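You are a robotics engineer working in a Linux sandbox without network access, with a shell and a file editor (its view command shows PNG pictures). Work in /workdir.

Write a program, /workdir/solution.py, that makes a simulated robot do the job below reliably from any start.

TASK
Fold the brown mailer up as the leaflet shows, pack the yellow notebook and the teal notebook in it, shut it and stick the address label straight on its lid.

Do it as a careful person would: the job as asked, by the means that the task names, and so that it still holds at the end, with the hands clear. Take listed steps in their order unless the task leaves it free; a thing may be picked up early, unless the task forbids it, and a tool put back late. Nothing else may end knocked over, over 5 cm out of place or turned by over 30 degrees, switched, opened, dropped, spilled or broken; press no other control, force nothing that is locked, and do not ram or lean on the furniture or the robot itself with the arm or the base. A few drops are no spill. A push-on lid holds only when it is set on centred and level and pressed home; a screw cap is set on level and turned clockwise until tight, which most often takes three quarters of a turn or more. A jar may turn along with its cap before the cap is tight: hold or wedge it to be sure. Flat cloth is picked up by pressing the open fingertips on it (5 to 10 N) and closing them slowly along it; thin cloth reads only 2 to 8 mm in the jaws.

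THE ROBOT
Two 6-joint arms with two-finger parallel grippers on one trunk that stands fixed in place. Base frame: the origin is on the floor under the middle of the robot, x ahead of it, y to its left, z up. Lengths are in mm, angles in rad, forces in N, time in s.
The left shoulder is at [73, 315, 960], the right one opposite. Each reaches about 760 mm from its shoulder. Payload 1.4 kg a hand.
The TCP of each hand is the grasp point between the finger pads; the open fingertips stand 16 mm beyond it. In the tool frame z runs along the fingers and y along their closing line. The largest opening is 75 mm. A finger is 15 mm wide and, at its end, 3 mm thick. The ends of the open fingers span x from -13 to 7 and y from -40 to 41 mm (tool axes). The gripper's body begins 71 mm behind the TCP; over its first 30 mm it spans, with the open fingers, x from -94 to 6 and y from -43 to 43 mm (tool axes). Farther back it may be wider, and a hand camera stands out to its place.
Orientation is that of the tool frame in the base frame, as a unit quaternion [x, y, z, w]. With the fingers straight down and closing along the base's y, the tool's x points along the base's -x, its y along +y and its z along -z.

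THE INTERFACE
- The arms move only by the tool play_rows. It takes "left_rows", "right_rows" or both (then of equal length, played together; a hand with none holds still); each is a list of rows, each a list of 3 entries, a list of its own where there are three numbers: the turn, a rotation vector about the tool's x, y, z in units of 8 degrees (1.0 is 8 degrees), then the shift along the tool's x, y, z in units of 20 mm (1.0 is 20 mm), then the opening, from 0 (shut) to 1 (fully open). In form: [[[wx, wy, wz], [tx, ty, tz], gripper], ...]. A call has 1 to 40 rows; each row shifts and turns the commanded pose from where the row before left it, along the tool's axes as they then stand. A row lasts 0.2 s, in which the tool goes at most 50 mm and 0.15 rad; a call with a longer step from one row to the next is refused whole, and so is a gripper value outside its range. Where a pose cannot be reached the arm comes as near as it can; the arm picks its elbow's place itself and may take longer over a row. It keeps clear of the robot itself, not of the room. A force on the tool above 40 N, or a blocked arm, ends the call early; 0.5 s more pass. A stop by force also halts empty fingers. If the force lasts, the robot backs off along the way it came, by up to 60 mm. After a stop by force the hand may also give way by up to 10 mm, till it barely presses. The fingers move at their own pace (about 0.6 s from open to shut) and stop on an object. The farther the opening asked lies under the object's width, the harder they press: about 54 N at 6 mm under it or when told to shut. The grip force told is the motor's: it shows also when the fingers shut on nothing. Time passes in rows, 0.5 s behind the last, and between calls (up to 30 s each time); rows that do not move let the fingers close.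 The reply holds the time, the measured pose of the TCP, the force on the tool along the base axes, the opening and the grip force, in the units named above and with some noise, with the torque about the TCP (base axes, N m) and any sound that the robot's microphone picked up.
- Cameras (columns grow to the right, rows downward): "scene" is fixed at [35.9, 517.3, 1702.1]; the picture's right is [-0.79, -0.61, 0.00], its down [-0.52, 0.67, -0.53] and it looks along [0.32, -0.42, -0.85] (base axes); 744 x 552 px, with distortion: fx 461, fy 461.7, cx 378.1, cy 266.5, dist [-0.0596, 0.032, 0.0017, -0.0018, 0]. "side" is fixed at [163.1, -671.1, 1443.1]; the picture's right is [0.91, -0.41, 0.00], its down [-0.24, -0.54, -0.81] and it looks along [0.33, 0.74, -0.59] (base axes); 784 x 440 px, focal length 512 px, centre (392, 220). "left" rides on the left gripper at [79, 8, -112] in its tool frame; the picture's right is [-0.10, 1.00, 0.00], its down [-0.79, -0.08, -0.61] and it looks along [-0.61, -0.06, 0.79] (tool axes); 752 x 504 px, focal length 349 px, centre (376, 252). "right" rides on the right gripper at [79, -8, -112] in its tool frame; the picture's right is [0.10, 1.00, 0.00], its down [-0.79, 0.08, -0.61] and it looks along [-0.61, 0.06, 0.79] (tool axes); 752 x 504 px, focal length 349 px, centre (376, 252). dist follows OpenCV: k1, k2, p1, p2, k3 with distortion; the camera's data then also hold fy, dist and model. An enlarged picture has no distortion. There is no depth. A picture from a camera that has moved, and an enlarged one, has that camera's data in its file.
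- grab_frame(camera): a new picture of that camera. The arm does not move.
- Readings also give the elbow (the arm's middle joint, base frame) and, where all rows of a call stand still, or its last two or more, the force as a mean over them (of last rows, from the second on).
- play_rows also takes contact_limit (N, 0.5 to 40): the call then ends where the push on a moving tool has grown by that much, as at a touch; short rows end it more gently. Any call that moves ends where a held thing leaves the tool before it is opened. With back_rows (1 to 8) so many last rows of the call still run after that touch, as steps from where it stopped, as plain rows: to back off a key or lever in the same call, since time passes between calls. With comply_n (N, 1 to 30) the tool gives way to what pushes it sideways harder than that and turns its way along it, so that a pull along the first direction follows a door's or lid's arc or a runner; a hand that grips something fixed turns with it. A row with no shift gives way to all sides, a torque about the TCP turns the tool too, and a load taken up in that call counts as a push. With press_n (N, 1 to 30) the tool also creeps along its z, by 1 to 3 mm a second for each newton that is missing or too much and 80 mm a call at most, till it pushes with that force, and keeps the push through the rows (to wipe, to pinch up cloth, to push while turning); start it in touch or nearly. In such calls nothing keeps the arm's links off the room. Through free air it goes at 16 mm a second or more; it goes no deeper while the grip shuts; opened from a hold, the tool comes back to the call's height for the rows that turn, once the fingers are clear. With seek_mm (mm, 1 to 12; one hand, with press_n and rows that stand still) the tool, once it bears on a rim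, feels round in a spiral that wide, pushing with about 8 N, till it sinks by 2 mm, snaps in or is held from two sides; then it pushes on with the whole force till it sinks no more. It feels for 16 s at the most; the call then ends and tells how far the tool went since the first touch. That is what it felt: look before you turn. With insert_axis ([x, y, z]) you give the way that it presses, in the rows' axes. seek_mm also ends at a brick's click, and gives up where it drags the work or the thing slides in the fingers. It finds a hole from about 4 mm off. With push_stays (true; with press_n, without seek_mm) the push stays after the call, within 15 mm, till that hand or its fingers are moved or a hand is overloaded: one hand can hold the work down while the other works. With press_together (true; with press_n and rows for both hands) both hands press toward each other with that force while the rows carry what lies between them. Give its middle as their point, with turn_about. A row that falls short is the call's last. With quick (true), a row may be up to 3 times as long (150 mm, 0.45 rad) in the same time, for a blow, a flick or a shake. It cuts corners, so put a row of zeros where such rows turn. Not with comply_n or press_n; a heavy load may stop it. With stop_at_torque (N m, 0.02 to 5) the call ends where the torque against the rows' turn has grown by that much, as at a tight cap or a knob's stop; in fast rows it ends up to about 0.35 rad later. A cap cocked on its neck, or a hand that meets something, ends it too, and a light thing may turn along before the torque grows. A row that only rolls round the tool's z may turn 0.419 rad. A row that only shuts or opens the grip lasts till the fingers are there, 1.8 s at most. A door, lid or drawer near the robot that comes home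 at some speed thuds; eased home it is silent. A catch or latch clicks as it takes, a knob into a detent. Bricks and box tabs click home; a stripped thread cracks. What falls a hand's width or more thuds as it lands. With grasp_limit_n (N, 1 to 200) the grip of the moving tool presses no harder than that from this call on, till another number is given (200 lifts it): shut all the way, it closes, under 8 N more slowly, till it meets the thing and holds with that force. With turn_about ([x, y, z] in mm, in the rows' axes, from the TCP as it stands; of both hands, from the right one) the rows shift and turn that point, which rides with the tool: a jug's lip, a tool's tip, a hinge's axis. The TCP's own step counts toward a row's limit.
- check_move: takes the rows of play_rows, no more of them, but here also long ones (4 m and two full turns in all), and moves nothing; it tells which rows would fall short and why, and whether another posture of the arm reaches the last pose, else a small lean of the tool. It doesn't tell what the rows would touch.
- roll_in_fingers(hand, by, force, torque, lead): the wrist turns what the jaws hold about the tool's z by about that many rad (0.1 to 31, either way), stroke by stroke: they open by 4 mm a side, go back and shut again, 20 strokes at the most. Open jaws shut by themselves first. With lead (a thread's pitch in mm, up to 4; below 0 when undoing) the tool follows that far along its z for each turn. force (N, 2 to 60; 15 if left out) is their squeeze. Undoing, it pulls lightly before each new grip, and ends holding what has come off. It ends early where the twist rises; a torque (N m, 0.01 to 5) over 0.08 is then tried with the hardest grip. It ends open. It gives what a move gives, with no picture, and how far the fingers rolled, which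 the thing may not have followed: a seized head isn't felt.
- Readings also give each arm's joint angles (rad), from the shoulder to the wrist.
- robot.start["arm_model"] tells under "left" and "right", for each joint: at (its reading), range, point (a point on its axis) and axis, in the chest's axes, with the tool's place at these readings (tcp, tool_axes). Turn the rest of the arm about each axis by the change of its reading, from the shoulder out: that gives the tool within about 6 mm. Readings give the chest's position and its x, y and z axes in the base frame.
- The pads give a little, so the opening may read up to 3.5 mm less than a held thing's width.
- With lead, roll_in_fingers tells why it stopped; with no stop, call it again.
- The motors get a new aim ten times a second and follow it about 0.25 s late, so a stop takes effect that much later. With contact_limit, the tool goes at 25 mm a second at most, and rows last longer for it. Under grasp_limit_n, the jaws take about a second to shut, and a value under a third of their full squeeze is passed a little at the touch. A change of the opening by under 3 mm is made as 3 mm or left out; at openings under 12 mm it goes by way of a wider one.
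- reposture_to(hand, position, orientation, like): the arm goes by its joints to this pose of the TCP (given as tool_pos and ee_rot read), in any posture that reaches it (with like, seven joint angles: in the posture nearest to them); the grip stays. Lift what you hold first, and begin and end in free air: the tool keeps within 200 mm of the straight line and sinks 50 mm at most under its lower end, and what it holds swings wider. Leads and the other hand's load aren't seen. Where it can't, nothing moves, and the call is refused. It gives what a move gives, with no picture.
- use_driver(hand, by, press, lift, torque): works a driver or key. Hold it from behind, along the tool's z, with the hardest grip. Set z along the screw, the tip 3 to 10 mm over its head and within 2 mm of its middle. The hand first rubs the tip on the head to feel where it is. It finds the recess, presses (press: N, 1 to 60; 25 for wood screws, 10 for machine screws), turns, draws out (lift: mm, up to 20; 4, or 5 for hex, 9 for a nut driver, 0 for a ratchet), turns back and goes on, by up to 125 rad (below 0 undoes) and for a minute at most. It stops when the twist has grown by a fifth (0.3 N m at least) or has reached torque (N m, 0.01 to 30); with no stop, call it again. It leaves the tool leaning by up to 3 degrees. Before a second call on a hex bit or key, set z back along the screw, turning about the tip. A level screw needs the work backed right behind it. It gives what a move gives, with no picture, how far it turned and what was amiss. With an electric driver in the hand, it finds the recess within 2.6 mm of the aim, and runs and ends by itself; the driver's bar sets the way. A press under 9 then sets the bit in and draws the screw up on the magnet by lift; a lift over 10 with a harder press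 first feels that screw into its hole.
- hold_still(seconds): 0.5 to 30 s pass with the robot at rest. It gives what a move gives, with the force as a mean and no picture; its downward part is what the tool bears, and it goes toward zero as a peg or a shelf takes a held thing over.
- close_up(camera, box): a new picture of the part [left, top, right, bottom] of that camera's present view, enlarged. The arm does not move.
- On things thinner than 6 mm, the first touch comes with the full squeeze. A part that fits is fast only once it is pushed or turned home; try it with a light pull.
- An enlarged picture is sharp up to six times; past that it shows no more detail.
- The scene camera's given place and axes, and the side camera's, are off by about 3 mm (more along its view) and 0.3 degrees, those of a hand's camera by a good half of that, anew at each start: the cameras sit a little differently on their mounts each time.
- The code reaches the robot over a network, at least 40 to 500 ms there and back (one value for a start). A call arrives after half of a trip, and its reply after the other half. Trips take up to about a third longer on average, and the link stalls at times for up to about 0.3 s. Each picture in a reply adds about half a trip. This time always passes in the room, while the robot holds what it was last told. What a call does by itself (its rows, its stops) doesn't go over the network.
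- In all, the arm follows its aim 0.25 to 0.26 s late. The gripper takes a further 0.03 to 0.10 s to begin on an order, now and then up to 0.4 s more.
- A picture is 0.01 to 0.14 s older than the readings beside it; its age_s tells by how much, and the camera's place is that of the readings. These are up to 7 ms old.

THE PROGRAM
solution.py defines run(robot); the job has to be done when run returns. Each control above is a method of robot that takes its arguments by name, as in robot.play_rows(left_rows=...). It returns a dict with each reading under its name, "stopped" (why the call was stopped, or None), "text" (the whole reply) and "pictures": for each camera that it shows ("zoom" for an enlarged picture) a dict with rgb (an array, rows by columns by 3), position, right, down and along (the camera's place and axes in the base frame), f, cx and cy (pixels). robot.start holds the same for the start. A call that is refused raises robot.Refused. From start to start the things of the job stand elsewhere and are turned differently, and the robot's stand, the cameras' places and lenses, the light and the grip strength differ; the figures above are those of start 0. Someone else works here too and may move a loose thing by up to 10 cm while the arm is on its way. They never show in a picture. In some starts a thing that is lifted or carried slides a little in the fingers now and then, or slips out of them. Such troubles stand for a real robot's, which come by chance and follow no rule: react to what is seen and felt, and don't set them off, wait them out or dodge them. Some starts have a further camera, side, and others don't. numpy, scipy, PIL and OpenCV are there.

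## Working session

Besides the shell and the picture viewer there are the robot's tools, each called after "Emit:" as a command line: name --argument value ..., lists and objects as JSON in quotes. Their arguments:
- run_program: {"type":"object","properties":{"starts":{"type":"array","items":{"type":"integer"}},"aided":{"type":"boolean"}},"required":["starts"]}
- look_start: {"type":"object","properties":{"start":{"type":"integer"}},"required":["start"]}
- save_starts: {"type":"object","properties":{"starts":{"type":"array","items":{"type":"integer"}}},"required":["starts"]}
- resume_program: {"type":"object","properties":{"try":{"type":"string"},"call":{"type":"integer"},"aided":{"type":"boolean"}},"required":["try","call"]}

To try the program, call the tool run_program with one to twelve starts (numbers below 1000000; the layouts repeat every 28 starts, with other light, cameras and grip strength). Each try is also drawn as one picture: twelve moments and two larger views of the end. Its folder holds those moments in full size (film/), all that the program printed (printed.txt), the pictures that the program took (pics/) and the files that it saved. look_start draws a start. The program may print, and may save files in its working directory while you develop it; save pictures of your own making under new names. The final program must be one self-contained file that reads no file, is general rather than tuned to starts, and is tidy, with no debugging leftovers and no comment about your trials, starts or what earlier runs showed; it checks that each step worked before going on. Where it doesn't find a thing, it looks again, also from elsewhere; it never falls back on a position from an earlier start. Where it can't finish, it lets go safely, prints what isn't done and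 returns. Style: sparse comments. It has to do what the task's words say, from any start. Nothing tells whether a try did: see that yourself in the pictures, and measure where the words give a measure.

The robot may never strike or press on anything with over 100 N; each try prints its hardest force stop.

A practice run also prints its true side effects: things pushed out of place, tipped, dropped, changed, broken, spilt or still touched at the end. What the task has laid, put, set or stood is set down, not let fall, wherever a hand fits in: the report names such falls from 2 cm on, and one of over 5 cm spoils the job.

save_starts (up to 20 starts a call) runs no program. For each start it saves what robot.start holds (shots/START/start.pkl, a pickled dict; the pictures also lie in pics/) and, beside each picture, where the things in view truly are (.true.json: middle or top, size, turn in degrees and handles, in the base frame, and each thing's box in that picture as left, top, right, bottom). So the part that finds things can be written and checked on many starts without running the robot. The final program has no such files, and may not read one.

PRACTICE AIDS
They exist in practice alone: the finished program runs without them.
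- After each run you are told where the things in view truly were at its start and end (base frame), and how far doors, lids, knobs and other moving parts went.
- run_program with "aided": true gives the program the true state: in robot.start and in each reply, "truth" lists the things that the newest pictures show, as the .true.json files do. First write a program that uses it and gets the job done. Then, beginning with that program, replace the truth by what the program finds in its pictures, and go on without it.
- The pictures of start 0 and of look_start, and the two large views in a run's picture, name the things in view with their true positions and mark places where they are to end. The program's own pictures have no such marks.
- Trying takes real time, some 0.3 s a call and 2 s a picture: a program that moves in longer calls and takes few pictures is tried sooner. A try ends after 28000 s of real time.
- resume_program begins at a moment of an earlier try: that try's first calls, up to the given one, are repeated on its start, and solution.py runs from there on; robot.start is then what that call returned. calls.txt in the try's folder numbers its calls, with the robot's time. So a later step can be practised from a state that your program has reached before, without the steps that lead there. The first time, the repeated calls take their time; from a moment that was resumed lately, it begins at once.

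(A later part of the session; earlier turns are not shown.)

```bash
cd /workdir && ls && wc -l *.py
```

```text
arm.py
bench.py
core.py
dev.py
draw.py
dryall.sh
dsum.sh
ed.py
fold.py
job.py
lg.py
mk.py
model.py
n.sh
off.py
old
pics
plan.py
q.py
runs
shots
show.py
sight.py
solid.py
solution.py
st.py
start0
tk.py
track.py
tt.py
ut.py
v
v.png
vis.py
   184 arm.py
   328 bench.py
   121 core.py
   125 dev.py
    21 draw.py
     9 ed.py
   365 fold.py
   356 job.py
    22 lg.py
    13 mk.py
    37 model.py
   111 off.py
   178 plan.py
    12 q.py
    12 show.py
   211 sight.py
    91 solid.py
  2477 solution.py
     1 st.py
     9 tk.py
   315 track.py
    35 tt.py
    40 ut.py
   163 vis.py
  5236 total
```

```bash
cd /workdir && cat fold.py
```

```text
def bearing(angle, inward, forward):
    along, square = radial(angle)
    return forward * square - inward * along


def pusher(angle, length, depth, lean, camera=0, x=0.0, slant=0.0, width=0.0):
    """The leading finger behind a flap that is folded about the x axis, reaching in under its edge by depth."""
    along, square = radial(angle)
    gape = np.radians(max(0, 83 - lean - angle))
    p = x * X + (length - depth * np.cos(gape)) * along - (1.5 + depth * np.sin(gape)) * square
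    R = rot(-X * np.radians(lean)) @ tool(180, slant, camera)
    T = at(R, p, [0, -(2.5 + width / 2) * np.sign(R[1, 1]), 16])
    return up(max(0, -1.5 - lowest([(FINGERS[s][0], T) for s in (1, -1)]))) @ T


def against(name, P, T):
    """T moved square to a panel at P until the shut fingers touch its outer face."""
    points = apply(inv(P) @ T, np.vstack([TIP] + [f.points for s in (1, -1) for f in FINGERS[s][:2]]))
    near = CARD[name].distance(points * [1, 1, 0]) < 0
    return pose(None, P[:3, 2] * (-1.5 - points[near | (np.arange(len(points)) == 0), 2].max())) @ T


class Folder(Bench):
    """Folds the walls. Moves are laid out for side 1; for side -1 they are mirrored."""
    # Where the holding hand presses: x, y, bearing of its lean, lean, bearing of its camera; their leeway; its push.
    HOLDS = {'back': ([10, -32, 100, 46, 10], [30, 5, 25, 10, 30], [0, 2.5, -16]),
             'front': ([50, 10, 200, 22, 0], [35, 20, 90, 20, 80], [0, -4.5, -24]),
             'side': ([-50, -20, 35, 25, 305], [20, 20, 50, 12, 45], [2.5, 0, -18]),
             'lid': ([-42, -10, 55, 34, 290], [15, 15, 35, 14, 45], [2.5, 1, -13])}
    EARS = {'bear': [135, 28, 212, 0.1], 'fear': [130, 22, 208, 0.3]}

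    def press(self, side, kind, spot=None):
        x, y, *turn = self.HOLDS[kind][0] if spot is None else spot
        return station(self.frame(side), standing(tool(*turn), [x, y, 15.5 if kind == 'lid' else 1.5]), 0, np.array(self.HOLDS[kind][2]))

    def hold(self, hand, way, best, spread, mates):
        """Presses shut fingers down at way(numbers), clear of the other arm's coming postures and of the card that goes with each."""
        now = self.rig.bodies(other(hand))
        make = lambda *x: [(way(x), *mate) for mate in mates] + [((up(30) @ way(x)[0], 0, 0 * Z), now, [])]
        found = way(self.rig.choose(hand, make, best, spread))
        self.put(hand, found[0], 0, -found[2][2])
        self.rig.go(hand, found)

    def hold_down(self, hand, side, kind, mates):
        self.hold(hand, lambda spot: self.press(side, kind, spot), *self.HOLDS[kind][:2], mates)

    def card(self, *skip, **angles):
        """The card to keep clear of; the upright lid may be pushed back a little."""
        return card_solids(self.B, {**self.angles, 'back': min(self.angles['back'], 78), **angles}, skip)

    def seen_from(self, side):
        swap = str.maketrans('LR', 'RL') if side < 0 else {}
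        return {name.translate(swap): angle for name, angle in self.angles.items()}

    def edge(self, frame, panel, point):
        """Angle and distance of a point of a panel, seen from the crease of a frame."""
        p = apply(inv(frame) @ panel_poses(self.B, self.angles)[panel], point)
        return np.degrees(np.arctan2(p[2], p[1])), np.hypot(*p[1:])

    def touch(self, side, name, point, R, force=0, rise=0, **angles):
        """The station at which shut fingers push on the outer face of a panel."""
        P = panel_poses(np.eye(4), {**self.seen_from(side), **angles})[name]
        T = against(name, P, at(R, apply(P, [*point, -1.5])))
        return station(self.frame(side), up(rise) @ T, 0, force * P[:3, 2])

    def sweep(self, hand, frame, way, angle, end, force, most, step=16):
        """Pushes a flap round its crease, harder as the finger lags; way(angle, force) is the station there."""
        arm = self.rig[hand]
        for _ in range(int((end - angle) / step) + 5):
            target = min(angle + step, end)
            self.rig.go(hand, way(target, force), step=8)
            goal, tip = (apply(inv(frame) @ T, TIP) for T in (arm.goal, arm.bent()))
            lag = np.degrees(wrap(np.arctan2(goal[2], goal[1]) - np.arctan2(tip[2], tip[1])))
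            self.note(f'sweep {target:.0f} lag {lag:.0f} rho {np.hypot(*tip[1:]):.0f}/{np.hypot(*goal[1:]):.0f} R {force:.1f}')  #DEV
            if abs(lag) > 40 or np.hypot(*tip[1:]) < 17:
                raise Stuck('the finger has slipped along the flap')
            angle, force = target - lag, np.clip(force + 0.002 * lag * np.hypot(*goal[1:]), 0, most)
            if target == end and lag < 3:
                break

    def pry_way(self, side):
        """Stations at which the pad of an open finger bears on the cut edge of the tuck flap."""
        def way(angle, force=0, inward=0, away=0 * Z):
            along, square = radial(angle)
            T = at(rot(-X * np.radians(8)) @ tool(180, 0, 0), 20 * X + 212.5 * along - 1.5 * square + away, TIP - 37.5 * Y)
            return station(self.frame(side) @ BACK, T, 1, bearing(angle, inward, force))
        return way

    def pry(self, hand, side):
        """Lifts the flat lid by friction: a little, so that the pad can get below its edge, then far enough to leave a set."""
        rig, way = self.rig, self.pry_way(side)
        rig.travel(hand, way(0, 0, 0, [0, 8, 25])[0], 1)
        self.expect(back=(-3, 6, 20), lid=(-4, 3, 15))
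        rig[hand].tip = TIP - 37.5 * side * Y
        for top in (10, 36):
            rig.go(hand, way(0, 0, 0, [0, 8, 4]), way(0, -5, 0, [0, 8, 0]), step=7, rest=1)
            rig.go(hand, way(0, -4, 3, [0, 8, 0]), *[way(0, -4, 7.5)] * 2, way(0, -4, 6.5), way(0, 0, 6.5), step=5, rest=1)
            arc = np.linspace(0, top, int(top / 6) + 1)[1:]
            rig.go(hand, *[way(angle, 1.3 * min(1, angle / 15), np.interp(angle, [16, 28], [6.5, 3.5])) for angle in arc], step=10, rest=8)
            self.note('pried', hand)  #DEV
            rig.go(hand, way(0.4 * top, 0, 2), way(0.4 * top), way(0.4 * top, 0, 0, [0, 12, 0]), step=14)
        rig.go(hand, way(0.4 * top, 0, 0, [0, 12, 30]), step=14)
        rig[hand].tip = TIP

    def pinch_way(self, frame, length, camera, x, slant):
        """Stations with one open finger standing behind a crease and the other at the cut edge of its flap."""
        def way(tilt, width=66, force=22, inward=0):
            R = rot(X * np.radians(tilt)) @ tool(180, slant, camera)
            T = at(R, [x, length - 33.5 - width / 2, 1.5], TIP - width / 2 * Y * np.sign(R[1, 1]))
            return station(frame, T, width / 75, -inward * Y - force * Z)
        return way

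    def pinch(self, hands, frame, length, camera, force, best, spread, card, **outcomes):
        """Squeezes a flat flap's edge against the standing finger and tips it up; best is the x, slant and tilt liked best."""
        rig, make = self.rig, lambda x, slant, top: [(self.pinch_way(frame, length, camera, x, slant)(tilt), card) for tilt in (top, 0)]
        hand, (x, slant, top) = rig.either(make, best, spread, hands)
        way, squeeze = self.pinch_way(frame, length, camera, x, slant), (length + 3) / 75
        start = way(-3, 75)[0]
        standing_side = -Y * np.sign(start[:3, 1] @ frame[:3, 1])
        self.approach(hand, up(25) @ start, 1)
        self.expect(**outcomes)
        rig[hand].tip = TIP + 22 * standing_side
        rig.go(hand, (up(4) @ start, 1, 0 * Z), way(-3, 75, 22, 4), step=10)
        rig.jaws(hand, squeeze, grasp_limit_n=force)
        rig[hand].tip = TIP + 45 * standing_side
        T, _, push = way(top, 66, 21, 4)
        rig.go(hand, (T, squeeze, push), turn=0.065)
        self.note(f"pinched {rig.reply[hand + '_grasp_force']}", hand)  #DEV
        rig.go(hand, way(top, 75, 0), up(18) @ way(top, 75)[0], up(50) @ start, grasp_limit_n=200)
        rig[hand].tip = TIP

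    def back_way(self, side, length=212.5, first=10):
        def way(angle, force, inward=0, away=0 * Z):
            T = pusher(angle, length, np.interp(angle, [60, 85, 110, 114], [first, 40, 82, 170]), np.interp(angle, [0, 30, 90], [10, 20, 35]), 0, 20)
            return station(self.frame(side) @ BACK, pose(None, away) @ T, 0, bearing(angle, inward, force))
        return way

    def front_way(self, side, depth=10):
        def way(angle, force, away=0 * Z):
            T = pusher(angle, 48, np.interp(angle, [60, 90], [depth, 10]), np.interp(angle, [20, 140], [18, 30]), 180, 40, -10)
            return station(self.frame(side) @ FRONT, pose(None, away) @ T, 0, bearing(angle, 0 if np.any(away) else np.interp(angle, [25, 60], [5, 0]), force))
        return way

    def lay_crosswise(self):
        """Lays the mailer with its lid toward one arm and its front toward the other; returns the side that this makes."""
        options = []
        for side in (1, -1):
            near, far, back, front = [HANDS[side < 0]], [HANDS[side > 0]], self.back_way(side), self.front_way(side)
            stations = [(far, self.pry_way(side)(0)), (far, back(10, 0, 0, [0, 18, 0])), (far, back(50, 2)),
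                        (far, back(105, 2)), (far, back(155, 10)), (near, self.press(side, 'back')), (near, front(20, 0, [0, 12, 0])),
                        (near, front(150, 7)), (far, self.press(side, 'front')), (HANDS, self.pinch_way(self.frame(side) @ FRONT, 48, 180, -40, 0)(28))]
            options.append((105 * side, 90 + 80 * side, stations))
        return (1, -1)[self.settle(*options)]

    def lift_front(self):
        side = self.lay_crosswise()
        card = self.card('floor', 'front', 'outerL', 'outerR', 'fearL', 'fearR') if self.angles['back'] > 30 else []
        self.pinch(HANDS, self.frame(side) @ FRONT, 48, 180, 19, [-50, 0, 28], [28, 0, 4], card, front=(-3, 20, 45))

    def fold_back(self):
        """Sweeps the lid up and over, and holds the back wall bent past upright, since it springs back."""
        rig, side = self.rig, self.lay_crosswise()
        hand, way = HANDS[side > 0], self.back_way(side)
        rig.park(other(hand))
        rig.travel(hand, way(self.angles['back'], 0, 0, [0, 20, 110])[0], 1)
        mates = [(rig.bodies(hand, way(angle, force)), self.card('floor', back=min(angle, 143))) for angle, force in ((155, 10), (110, 2))]
        self.hold_down(other(hand), side, 'back', mates)
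        for attempt in range(5):
            frame = self.frame(side) @ BACK
            start, length = self.edge(frame, 'tuck', [0, 275, 0])
            if start > 3:
                break
            if attempt == 4:
                raise Stuck('the lid does not come up')
            self.pry(hand, side)
            self.look([hand])
        way = self.back_way(side, length, np.clip(length * np.sin(np.radians(start)) - 3, 4, 18))
        rig.travel(hand, way(start, 0, 0, [0, 18, 30])[0], 0)
        self.expect(back=(0, 86, 100), lid=(-8, 5, 70), bearL=(-45, -10, 10), bearR=(-45, -10, 10))
        rig.go(hand, way(start, 0, 0, [0, 18, 0]), way(start, 0), step=10)
        self.note('under', hand, other(hand))  #DEV
        self.sweep(hand, frame, way, start, 110, 1.3, 2.4, step=21)
        rig.go(hand, *[way(angle, force, 0.5 * force) for angle, force in ((111, 1.7), (112, 2.2), (113, 3), (114, 4.6))], step=10, rest=1)
        self.note('slid', hand)  #DEV
        self.sweep(hand, frame, way, 114, 155, 5, 12, step=14)
        rig.wait(10)
        self.note('over', hand, other(hand))  #DEV
        rig.go(hand, way(130, 3), *[way(angle, 0) for angle in (118, 105, 90)], way(90, 0, 0, [0, 30, 60]), step=16)
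        self.lift(other(hand))

    def fold_front(self):
        if self.angles['front'] < 10:
            return self.lift_front()
        rig, side = self.rig, self.lay_crosswise()
        hand, start = HANDS[side < 0], self.angles['front']
        way = self.front_way(side, np.clip(48 * np.sin(np.radians(start)) - 3, 4, 12))
        rig.park(other(hand))
        rig.travel(hand, way(start, 0, [0, 40, 70])[0], 0)
        mates = [(rig.bodies(hand, way(angle, 7)), self.card('floor', 'outerL', 'outerR', front=angle)) for angle in (150, 20, 50, 90, 130)]
        self.hold_down(other(hand), side, 'front', mates + [(rig.bodies(hand, way(start, 0, [0, 12, 20])), [])])
        rig.travel(hand, way(start, 0, [0, 12, 20])[0], 0)
        self.expect(front=(0, 86, 100), fearL=(-45, -10, 10), fearR=(-45, -10, 10))
        rig.go(hand, way(start, 0, [0, 12, 0]), way(start, 0), step=5)
        self.note('touch', hand, other(hand))  #DEV
        self.sweep(hand, self.frame(side) @ FRONT, way, start, 155, 5, 12)
        rig.wait(8)
        self.note('over', hand, other(hand))  #DEV
        rig.go(hand, way(130, 3), way(105, 0), way(82, 0), way(82, 0, [0, 15, 40]), step=15)
        self.lift(other(hand))

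    def ear_way(self, side, name, toward, lean, camera, turn):
        sign = 1 if name == 'bear' else -1
        return lambda angle, *push: self.touch(side, name + 'R', (135, 86 * sign), tool(toward, lean, camera - sign * turn * angle), *push, **{name + 'R': angle})

    def flap_way(self, side, first=10):
        def way(angle, force, away=0 * Z):
            width = np.interp(angle, [50, 90], [0, 52])
            lean, slant = np.interp(angle, [10, 40, 90, 160], [14, 20, 20, 0]), np.interp(angle, [10, 70], [12, 33])
            T = pusher(angle, 101, np.interp(angle, [50, 90], [first, 15]), lean, 0, np.interp(angle, [10, 80], [30, 4]), slant, width)
            return station(self.frame(side) @ SIDE, pose(None, away) @ T, width / 75, bearing(angle, 0 if np.any(away) else np.interp(angle, [20, 45], [3, 0]), force))
        return way

    def roll_way(self, side, angle, force, outward=0, away=0 * Z):
        T = pusher(angle, 53, np.interp(angle, [90, 180], [13, 16]), np.interp(angle, [90, 160], [20, 0]), 0, 4, 33, 52)
        return station(self.frame(side) @ SIDE @ up(48), pose(None, away) @ T, 52 / 75, bearing(angle, outward, force))

    def wipe_way(self, side, height, force=0, inner=None, tilt=0.0):
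        inner, outer = inner or np.interp(height, [30, 52], [-26, -35]), np.interp(height, [36, 45], [3, 15]) + 0.6 * tilt
        T = at(rot(X * np.radians(tilt)) @ tool(180, 33, 0), [4, (inner + outer) / 2, height])
        return station(self.frame(side) @ SIDE, T, (outer - inner) / 75, -force * Z - np.interp(height, [25, 45], [0, 1]) * Y)

    def roll_stations(self, side):
        return [self.roll_way(side, 185, 5), self.wipe_way(side, 12, 5), self.roll_way(side, 120, 5), self.wipe_way(side, 12, 3, -9, 15)]

    def lay_for_side(self, side):
        hand = HANDS[side > 0]
        stations = [self.flap_way(side)(10, 0, [0, 15, 0]), *self.roll_stations(side)[:2]]
        stations += [self.ear_way(side, name, *best)(angle, 1.5) for name, best in self.EARS.items() for angle in (-20, 148)]
        stations = [([hand], s) for s in stations] + [([other(hand)], self.press(side, 'side'))]
        if not self.side_lifted(side):
            stations += [([hand], self.pinch_way(self.frame(side) @ TOP, 53, 0, 35, 10)(tilt)) for tilt in (0, 34)]
        self.settle((15 * side, -90, stations))

    def side_slope(self, side):
        return self.edge(self.frame(side) @ SIDE, 'inner' + 'LR'[side > 0], [199.2 * side, 0, 0])[0]

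    def side_lifted(self, side):
        return self.side_slope(side) > 3

    def lift_side(self, side):
        tag = 'LR'[side > 0]
        self.lay_for_side(side)
        card = self.card('floor', *[name + tag for name in ('outer', 'top', 'inner')])
        outcomes = {name + tag: (-3, 7, 22) for name in ('top', 'inner')}
        self.pinch([HANDS[side > 0]], self.frame(side) @ TOP, 53, 0, 15, [35, 10, 37], [15, 12, 9], card, **outcomes)

    def fold_side(self, side):
        """Turns a side's ears in, raises its wall and rolls it over them, while the other hand holds the floor."""
        if not self.side_lifted(side):
            return self.lift_side(side)
        rig, hand, tag = self.rig, HANDS[side > 0], 'LR'[side > 0]
        self.lay_for_side(side)
        rig.clear()
        mate, ears = rig.bodies(other(hand), self.press(side, 'side')), {}
        for name, best in self.EARS.items():
            card = self.card(name + tag, 'floor', back=self.angles['back'])
            make = lambda *x: [(self.ear_way(side, name, *x)(angle, 1.5), mate, card) for angle in (148, self.angles[name + tag] - 20, 40, 100)]
            if self.angles['outer' + tag] < 30:
                ears[name] = rig.choose(hand, make, best, [25, 9, 16, 0.2])
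        stations = self.roll_stations(side) + [self.ear_way(side, name, *x)(angle, 1.5) for name, x in ears.items() for angle in (148, 90)]
        card = self.card('floor', back=self.angles['back']) + ([] if self.locked else self.card('floor', back=92, lid=self.angles['lid'] + 8))
        self.hold_down(other(hand), side, 'side', [(rig.bodies(hand, s), card) for s in stations])
        for attempt in range(5):
            low = [name for name in ears if self.angles[name + tag] < 75]
            if low and attempt > 2:
                raise Stuck('an ear does not stay in')
            for name in low:
                self.fold_ear(hand, name + tag, self.ear_way(side, name, *ears[name]))
            if not low:
                if self.locked or not ears or min(self.angles['front'], self.angles['back']) > 83.5 - attempt:
                    break
                self.straighten(side)
            self.look([hand])
        self.raise_side(side)
        self.lock_side(side)
        self.lift(other(hand), 70)

    def fold_ear(self, hand, name, way):
        rig, behind = self.rig, self.angles[name] - 20
        rig.travel(hand, way(behind, 0, 45)[0], 0)
        wall = PANELS[name][0]
        self.expect(**{name: (-30, 85, 115), wall: tuple(self.angles[wall] + np.array([-12, -3, 5]))})
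        rig.go(hand, way(behind), *[way(angle, 1.1) for angle in np.linspace(behind + 20, 145, 10)], step=9, rest=1)
        rig.wait(5)
        self.note('ear', hand)  #DEV
        rig.go(hand, way(125, 0.5), way(100, 0), way(100, 0, 55), step=15)

    def straighten(self, side):
        """Pushes the long walls upright, so that their ears don't stand in the way of the side wall."""
        rig, hand, now = self.rig, HANDS[side > 0], self.angles
        mate = rig.bodies(other(hand))
        for wall, name, point, before, after, force in (
                ('front', 'front', (62, -99), dict(front=now['front'] - 16), dict(front=91), 3.5),
                ('back', 'tuck', (55, 262), dict(back=now['back'] - 5), dict(back=92, lid=now['lid'] + 8), 0.8)):
            if now[wall] > 86:
                continue
            way = lambda R, *push, **angles: self.touch(side, name, point, R, *push, **angles)
            moments = ((0, 30, before), (force, 0, after), (0, 0, before))
            make = lambda *x: [(way(tool(*x), *push, **angles), mate, card_solids(self.B, {**now, **angles}, [name])) for *push, angles in moments]
            R = tool(*rig.choose(hand, make, [90, 20, 240], [70, 20, 80]))
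            rig.travel(hand, way(R, 0, 30, **before)[0], 0)
            self.expect(**{wall: (now[wall] - 5, 87, 95)})
            rig.go(hand, way(R, **before), way(R, force, **after), step=7, rest=4)
            self.note('straight', hand)  #DEV
            rig.go(hand, way(R, **before), way(R, 0, 30, **before), step=10)

    def raise_side(self, side):
        rig, hand, tag = self.rig, HANDS[side > 0], 'LR'[side > 0]
        frame, start = self.frame(side) @ SIDE, self.side_slope(side)
        outcome = {'outer' + tag: (0, 89, 95), 'top' + tag: (0, 80, 100), 'inner' + tag: (0, 95, 115)}
        if self.angles['top' + tag] + self.angles['inner' + tag] > 45:  # a flap that is already curled is met lower down
            rig.travel(hand, *self.roll_way(side, 165, 0, 0, [0, 100, 25])[:2])
            self.expect(**outcome)
            rig.go(hand, self.roll_way(side, 165, 0, 0, [0, 100, -4]), self.roll_way(side, 165, 1, 2, [0, 30, -4]), step=8)
        else:
            way = self.flap_way(side, np.clip(101 * np.sin(np.radians(start)) - 1, 6, 15))
            rig.travel(hand, *way(start, 0, [0, 15, 30])[:2])
            self.expect(**outcome)
            low, entering = way(start, 0, [0, 12, 0])[0], way(start, 0)
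            rig.go(hand, (low, 0, 0 * Z), (low, 0, -2 * Z), (entering[0], 0, 1.4 * entering[2] - 1.5 * Z), step=10, rest=1)
            self.note('under', hand, other(hand))  #DEV
            self.sweep(hand, frame, way, start, 90, 1.8, 4, step=20)
            rig.go(hand, *[self.roll_way(side, *moment) for moment in ((90, 2), (120, 2.7), (150, 3))], step=7)
        rig.go(hand, self.roll_way(side, 170, 3, -0.5), self.roll_way(side, 180, 3, -1), step=7, rest=1)
        self.note('rolled', hand)  #DEV

    def lock_side(self, side):
        """Wipes the inner wall down, and pinches and tilts the double wall until its tabs click."""
        rig, hand, tag, clicks = self.rig, HANDS[side > 0], 'LR'[side > 0], self.rig.clicks
        rig.go(hand, *[self.wipe_way(side, height, 3) for height in (52, 44, 34, 22, 12)], self.wipe_way(side, 12, 1), step=6, rest=1)
        self.note('wiped', hand)  #DEV
        if (rig[hand].true() - rig[hand].goal)[2, 3] > 20:
            rig.go(hand, self.wipe_way(side, 60))
            raise Stuck('the inner wall does not go down')
        rig.jaws(hand, 0, grasp_limit_n=25)
        for tilt, force in ((0, 0), (0, -3), (6, 0), (12, 5), (12, 12), (17, 3), (20, 10), (26, 14)):
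            rig.go(hand, (self.wipe_way(side, 12, 0, -9, tilt)[0], 0, -force * Z), rest=3)
            self.note(f'tilt {tilt} {force}', hand)  #DEV
            if rig.clicks > clicks and tilt >= 12:
                break
        rig.go(hand, (self.wipe_way(side, 12, 0, -9)[0], 0, 0 * Z))
        rig.jaws(hand, 0.5, grasp_limit_n=200)
        ridge = lambda height, force=0: station(self.frame(side) @ SIDE, standing(tool(180, 33, 0), [4, -3.4, height]), 0, -force * Z)
        rig.go(hand, ridge(62)[0], step=14)
        rig.jaws(hand, 0)
        rig.go(hand, ridge(50), ridge(49.5, 14), rest=8)
        self.note('ridge', hand)  #DEV
        rig.go(hand, ridge(50), ridge(100), step=15)
        if rig.clicks > clicks:
            self.locked.append(tag)
            self.loose = {}
            self.angles.update({name + tag: angle for name, angle in dict(fear=89.5, bear=89.5, outer=89.4, top=86.5, inner=92.7).items()})
            self.expect(front=(80, 89, 95), back=(80, 89, 95))
```

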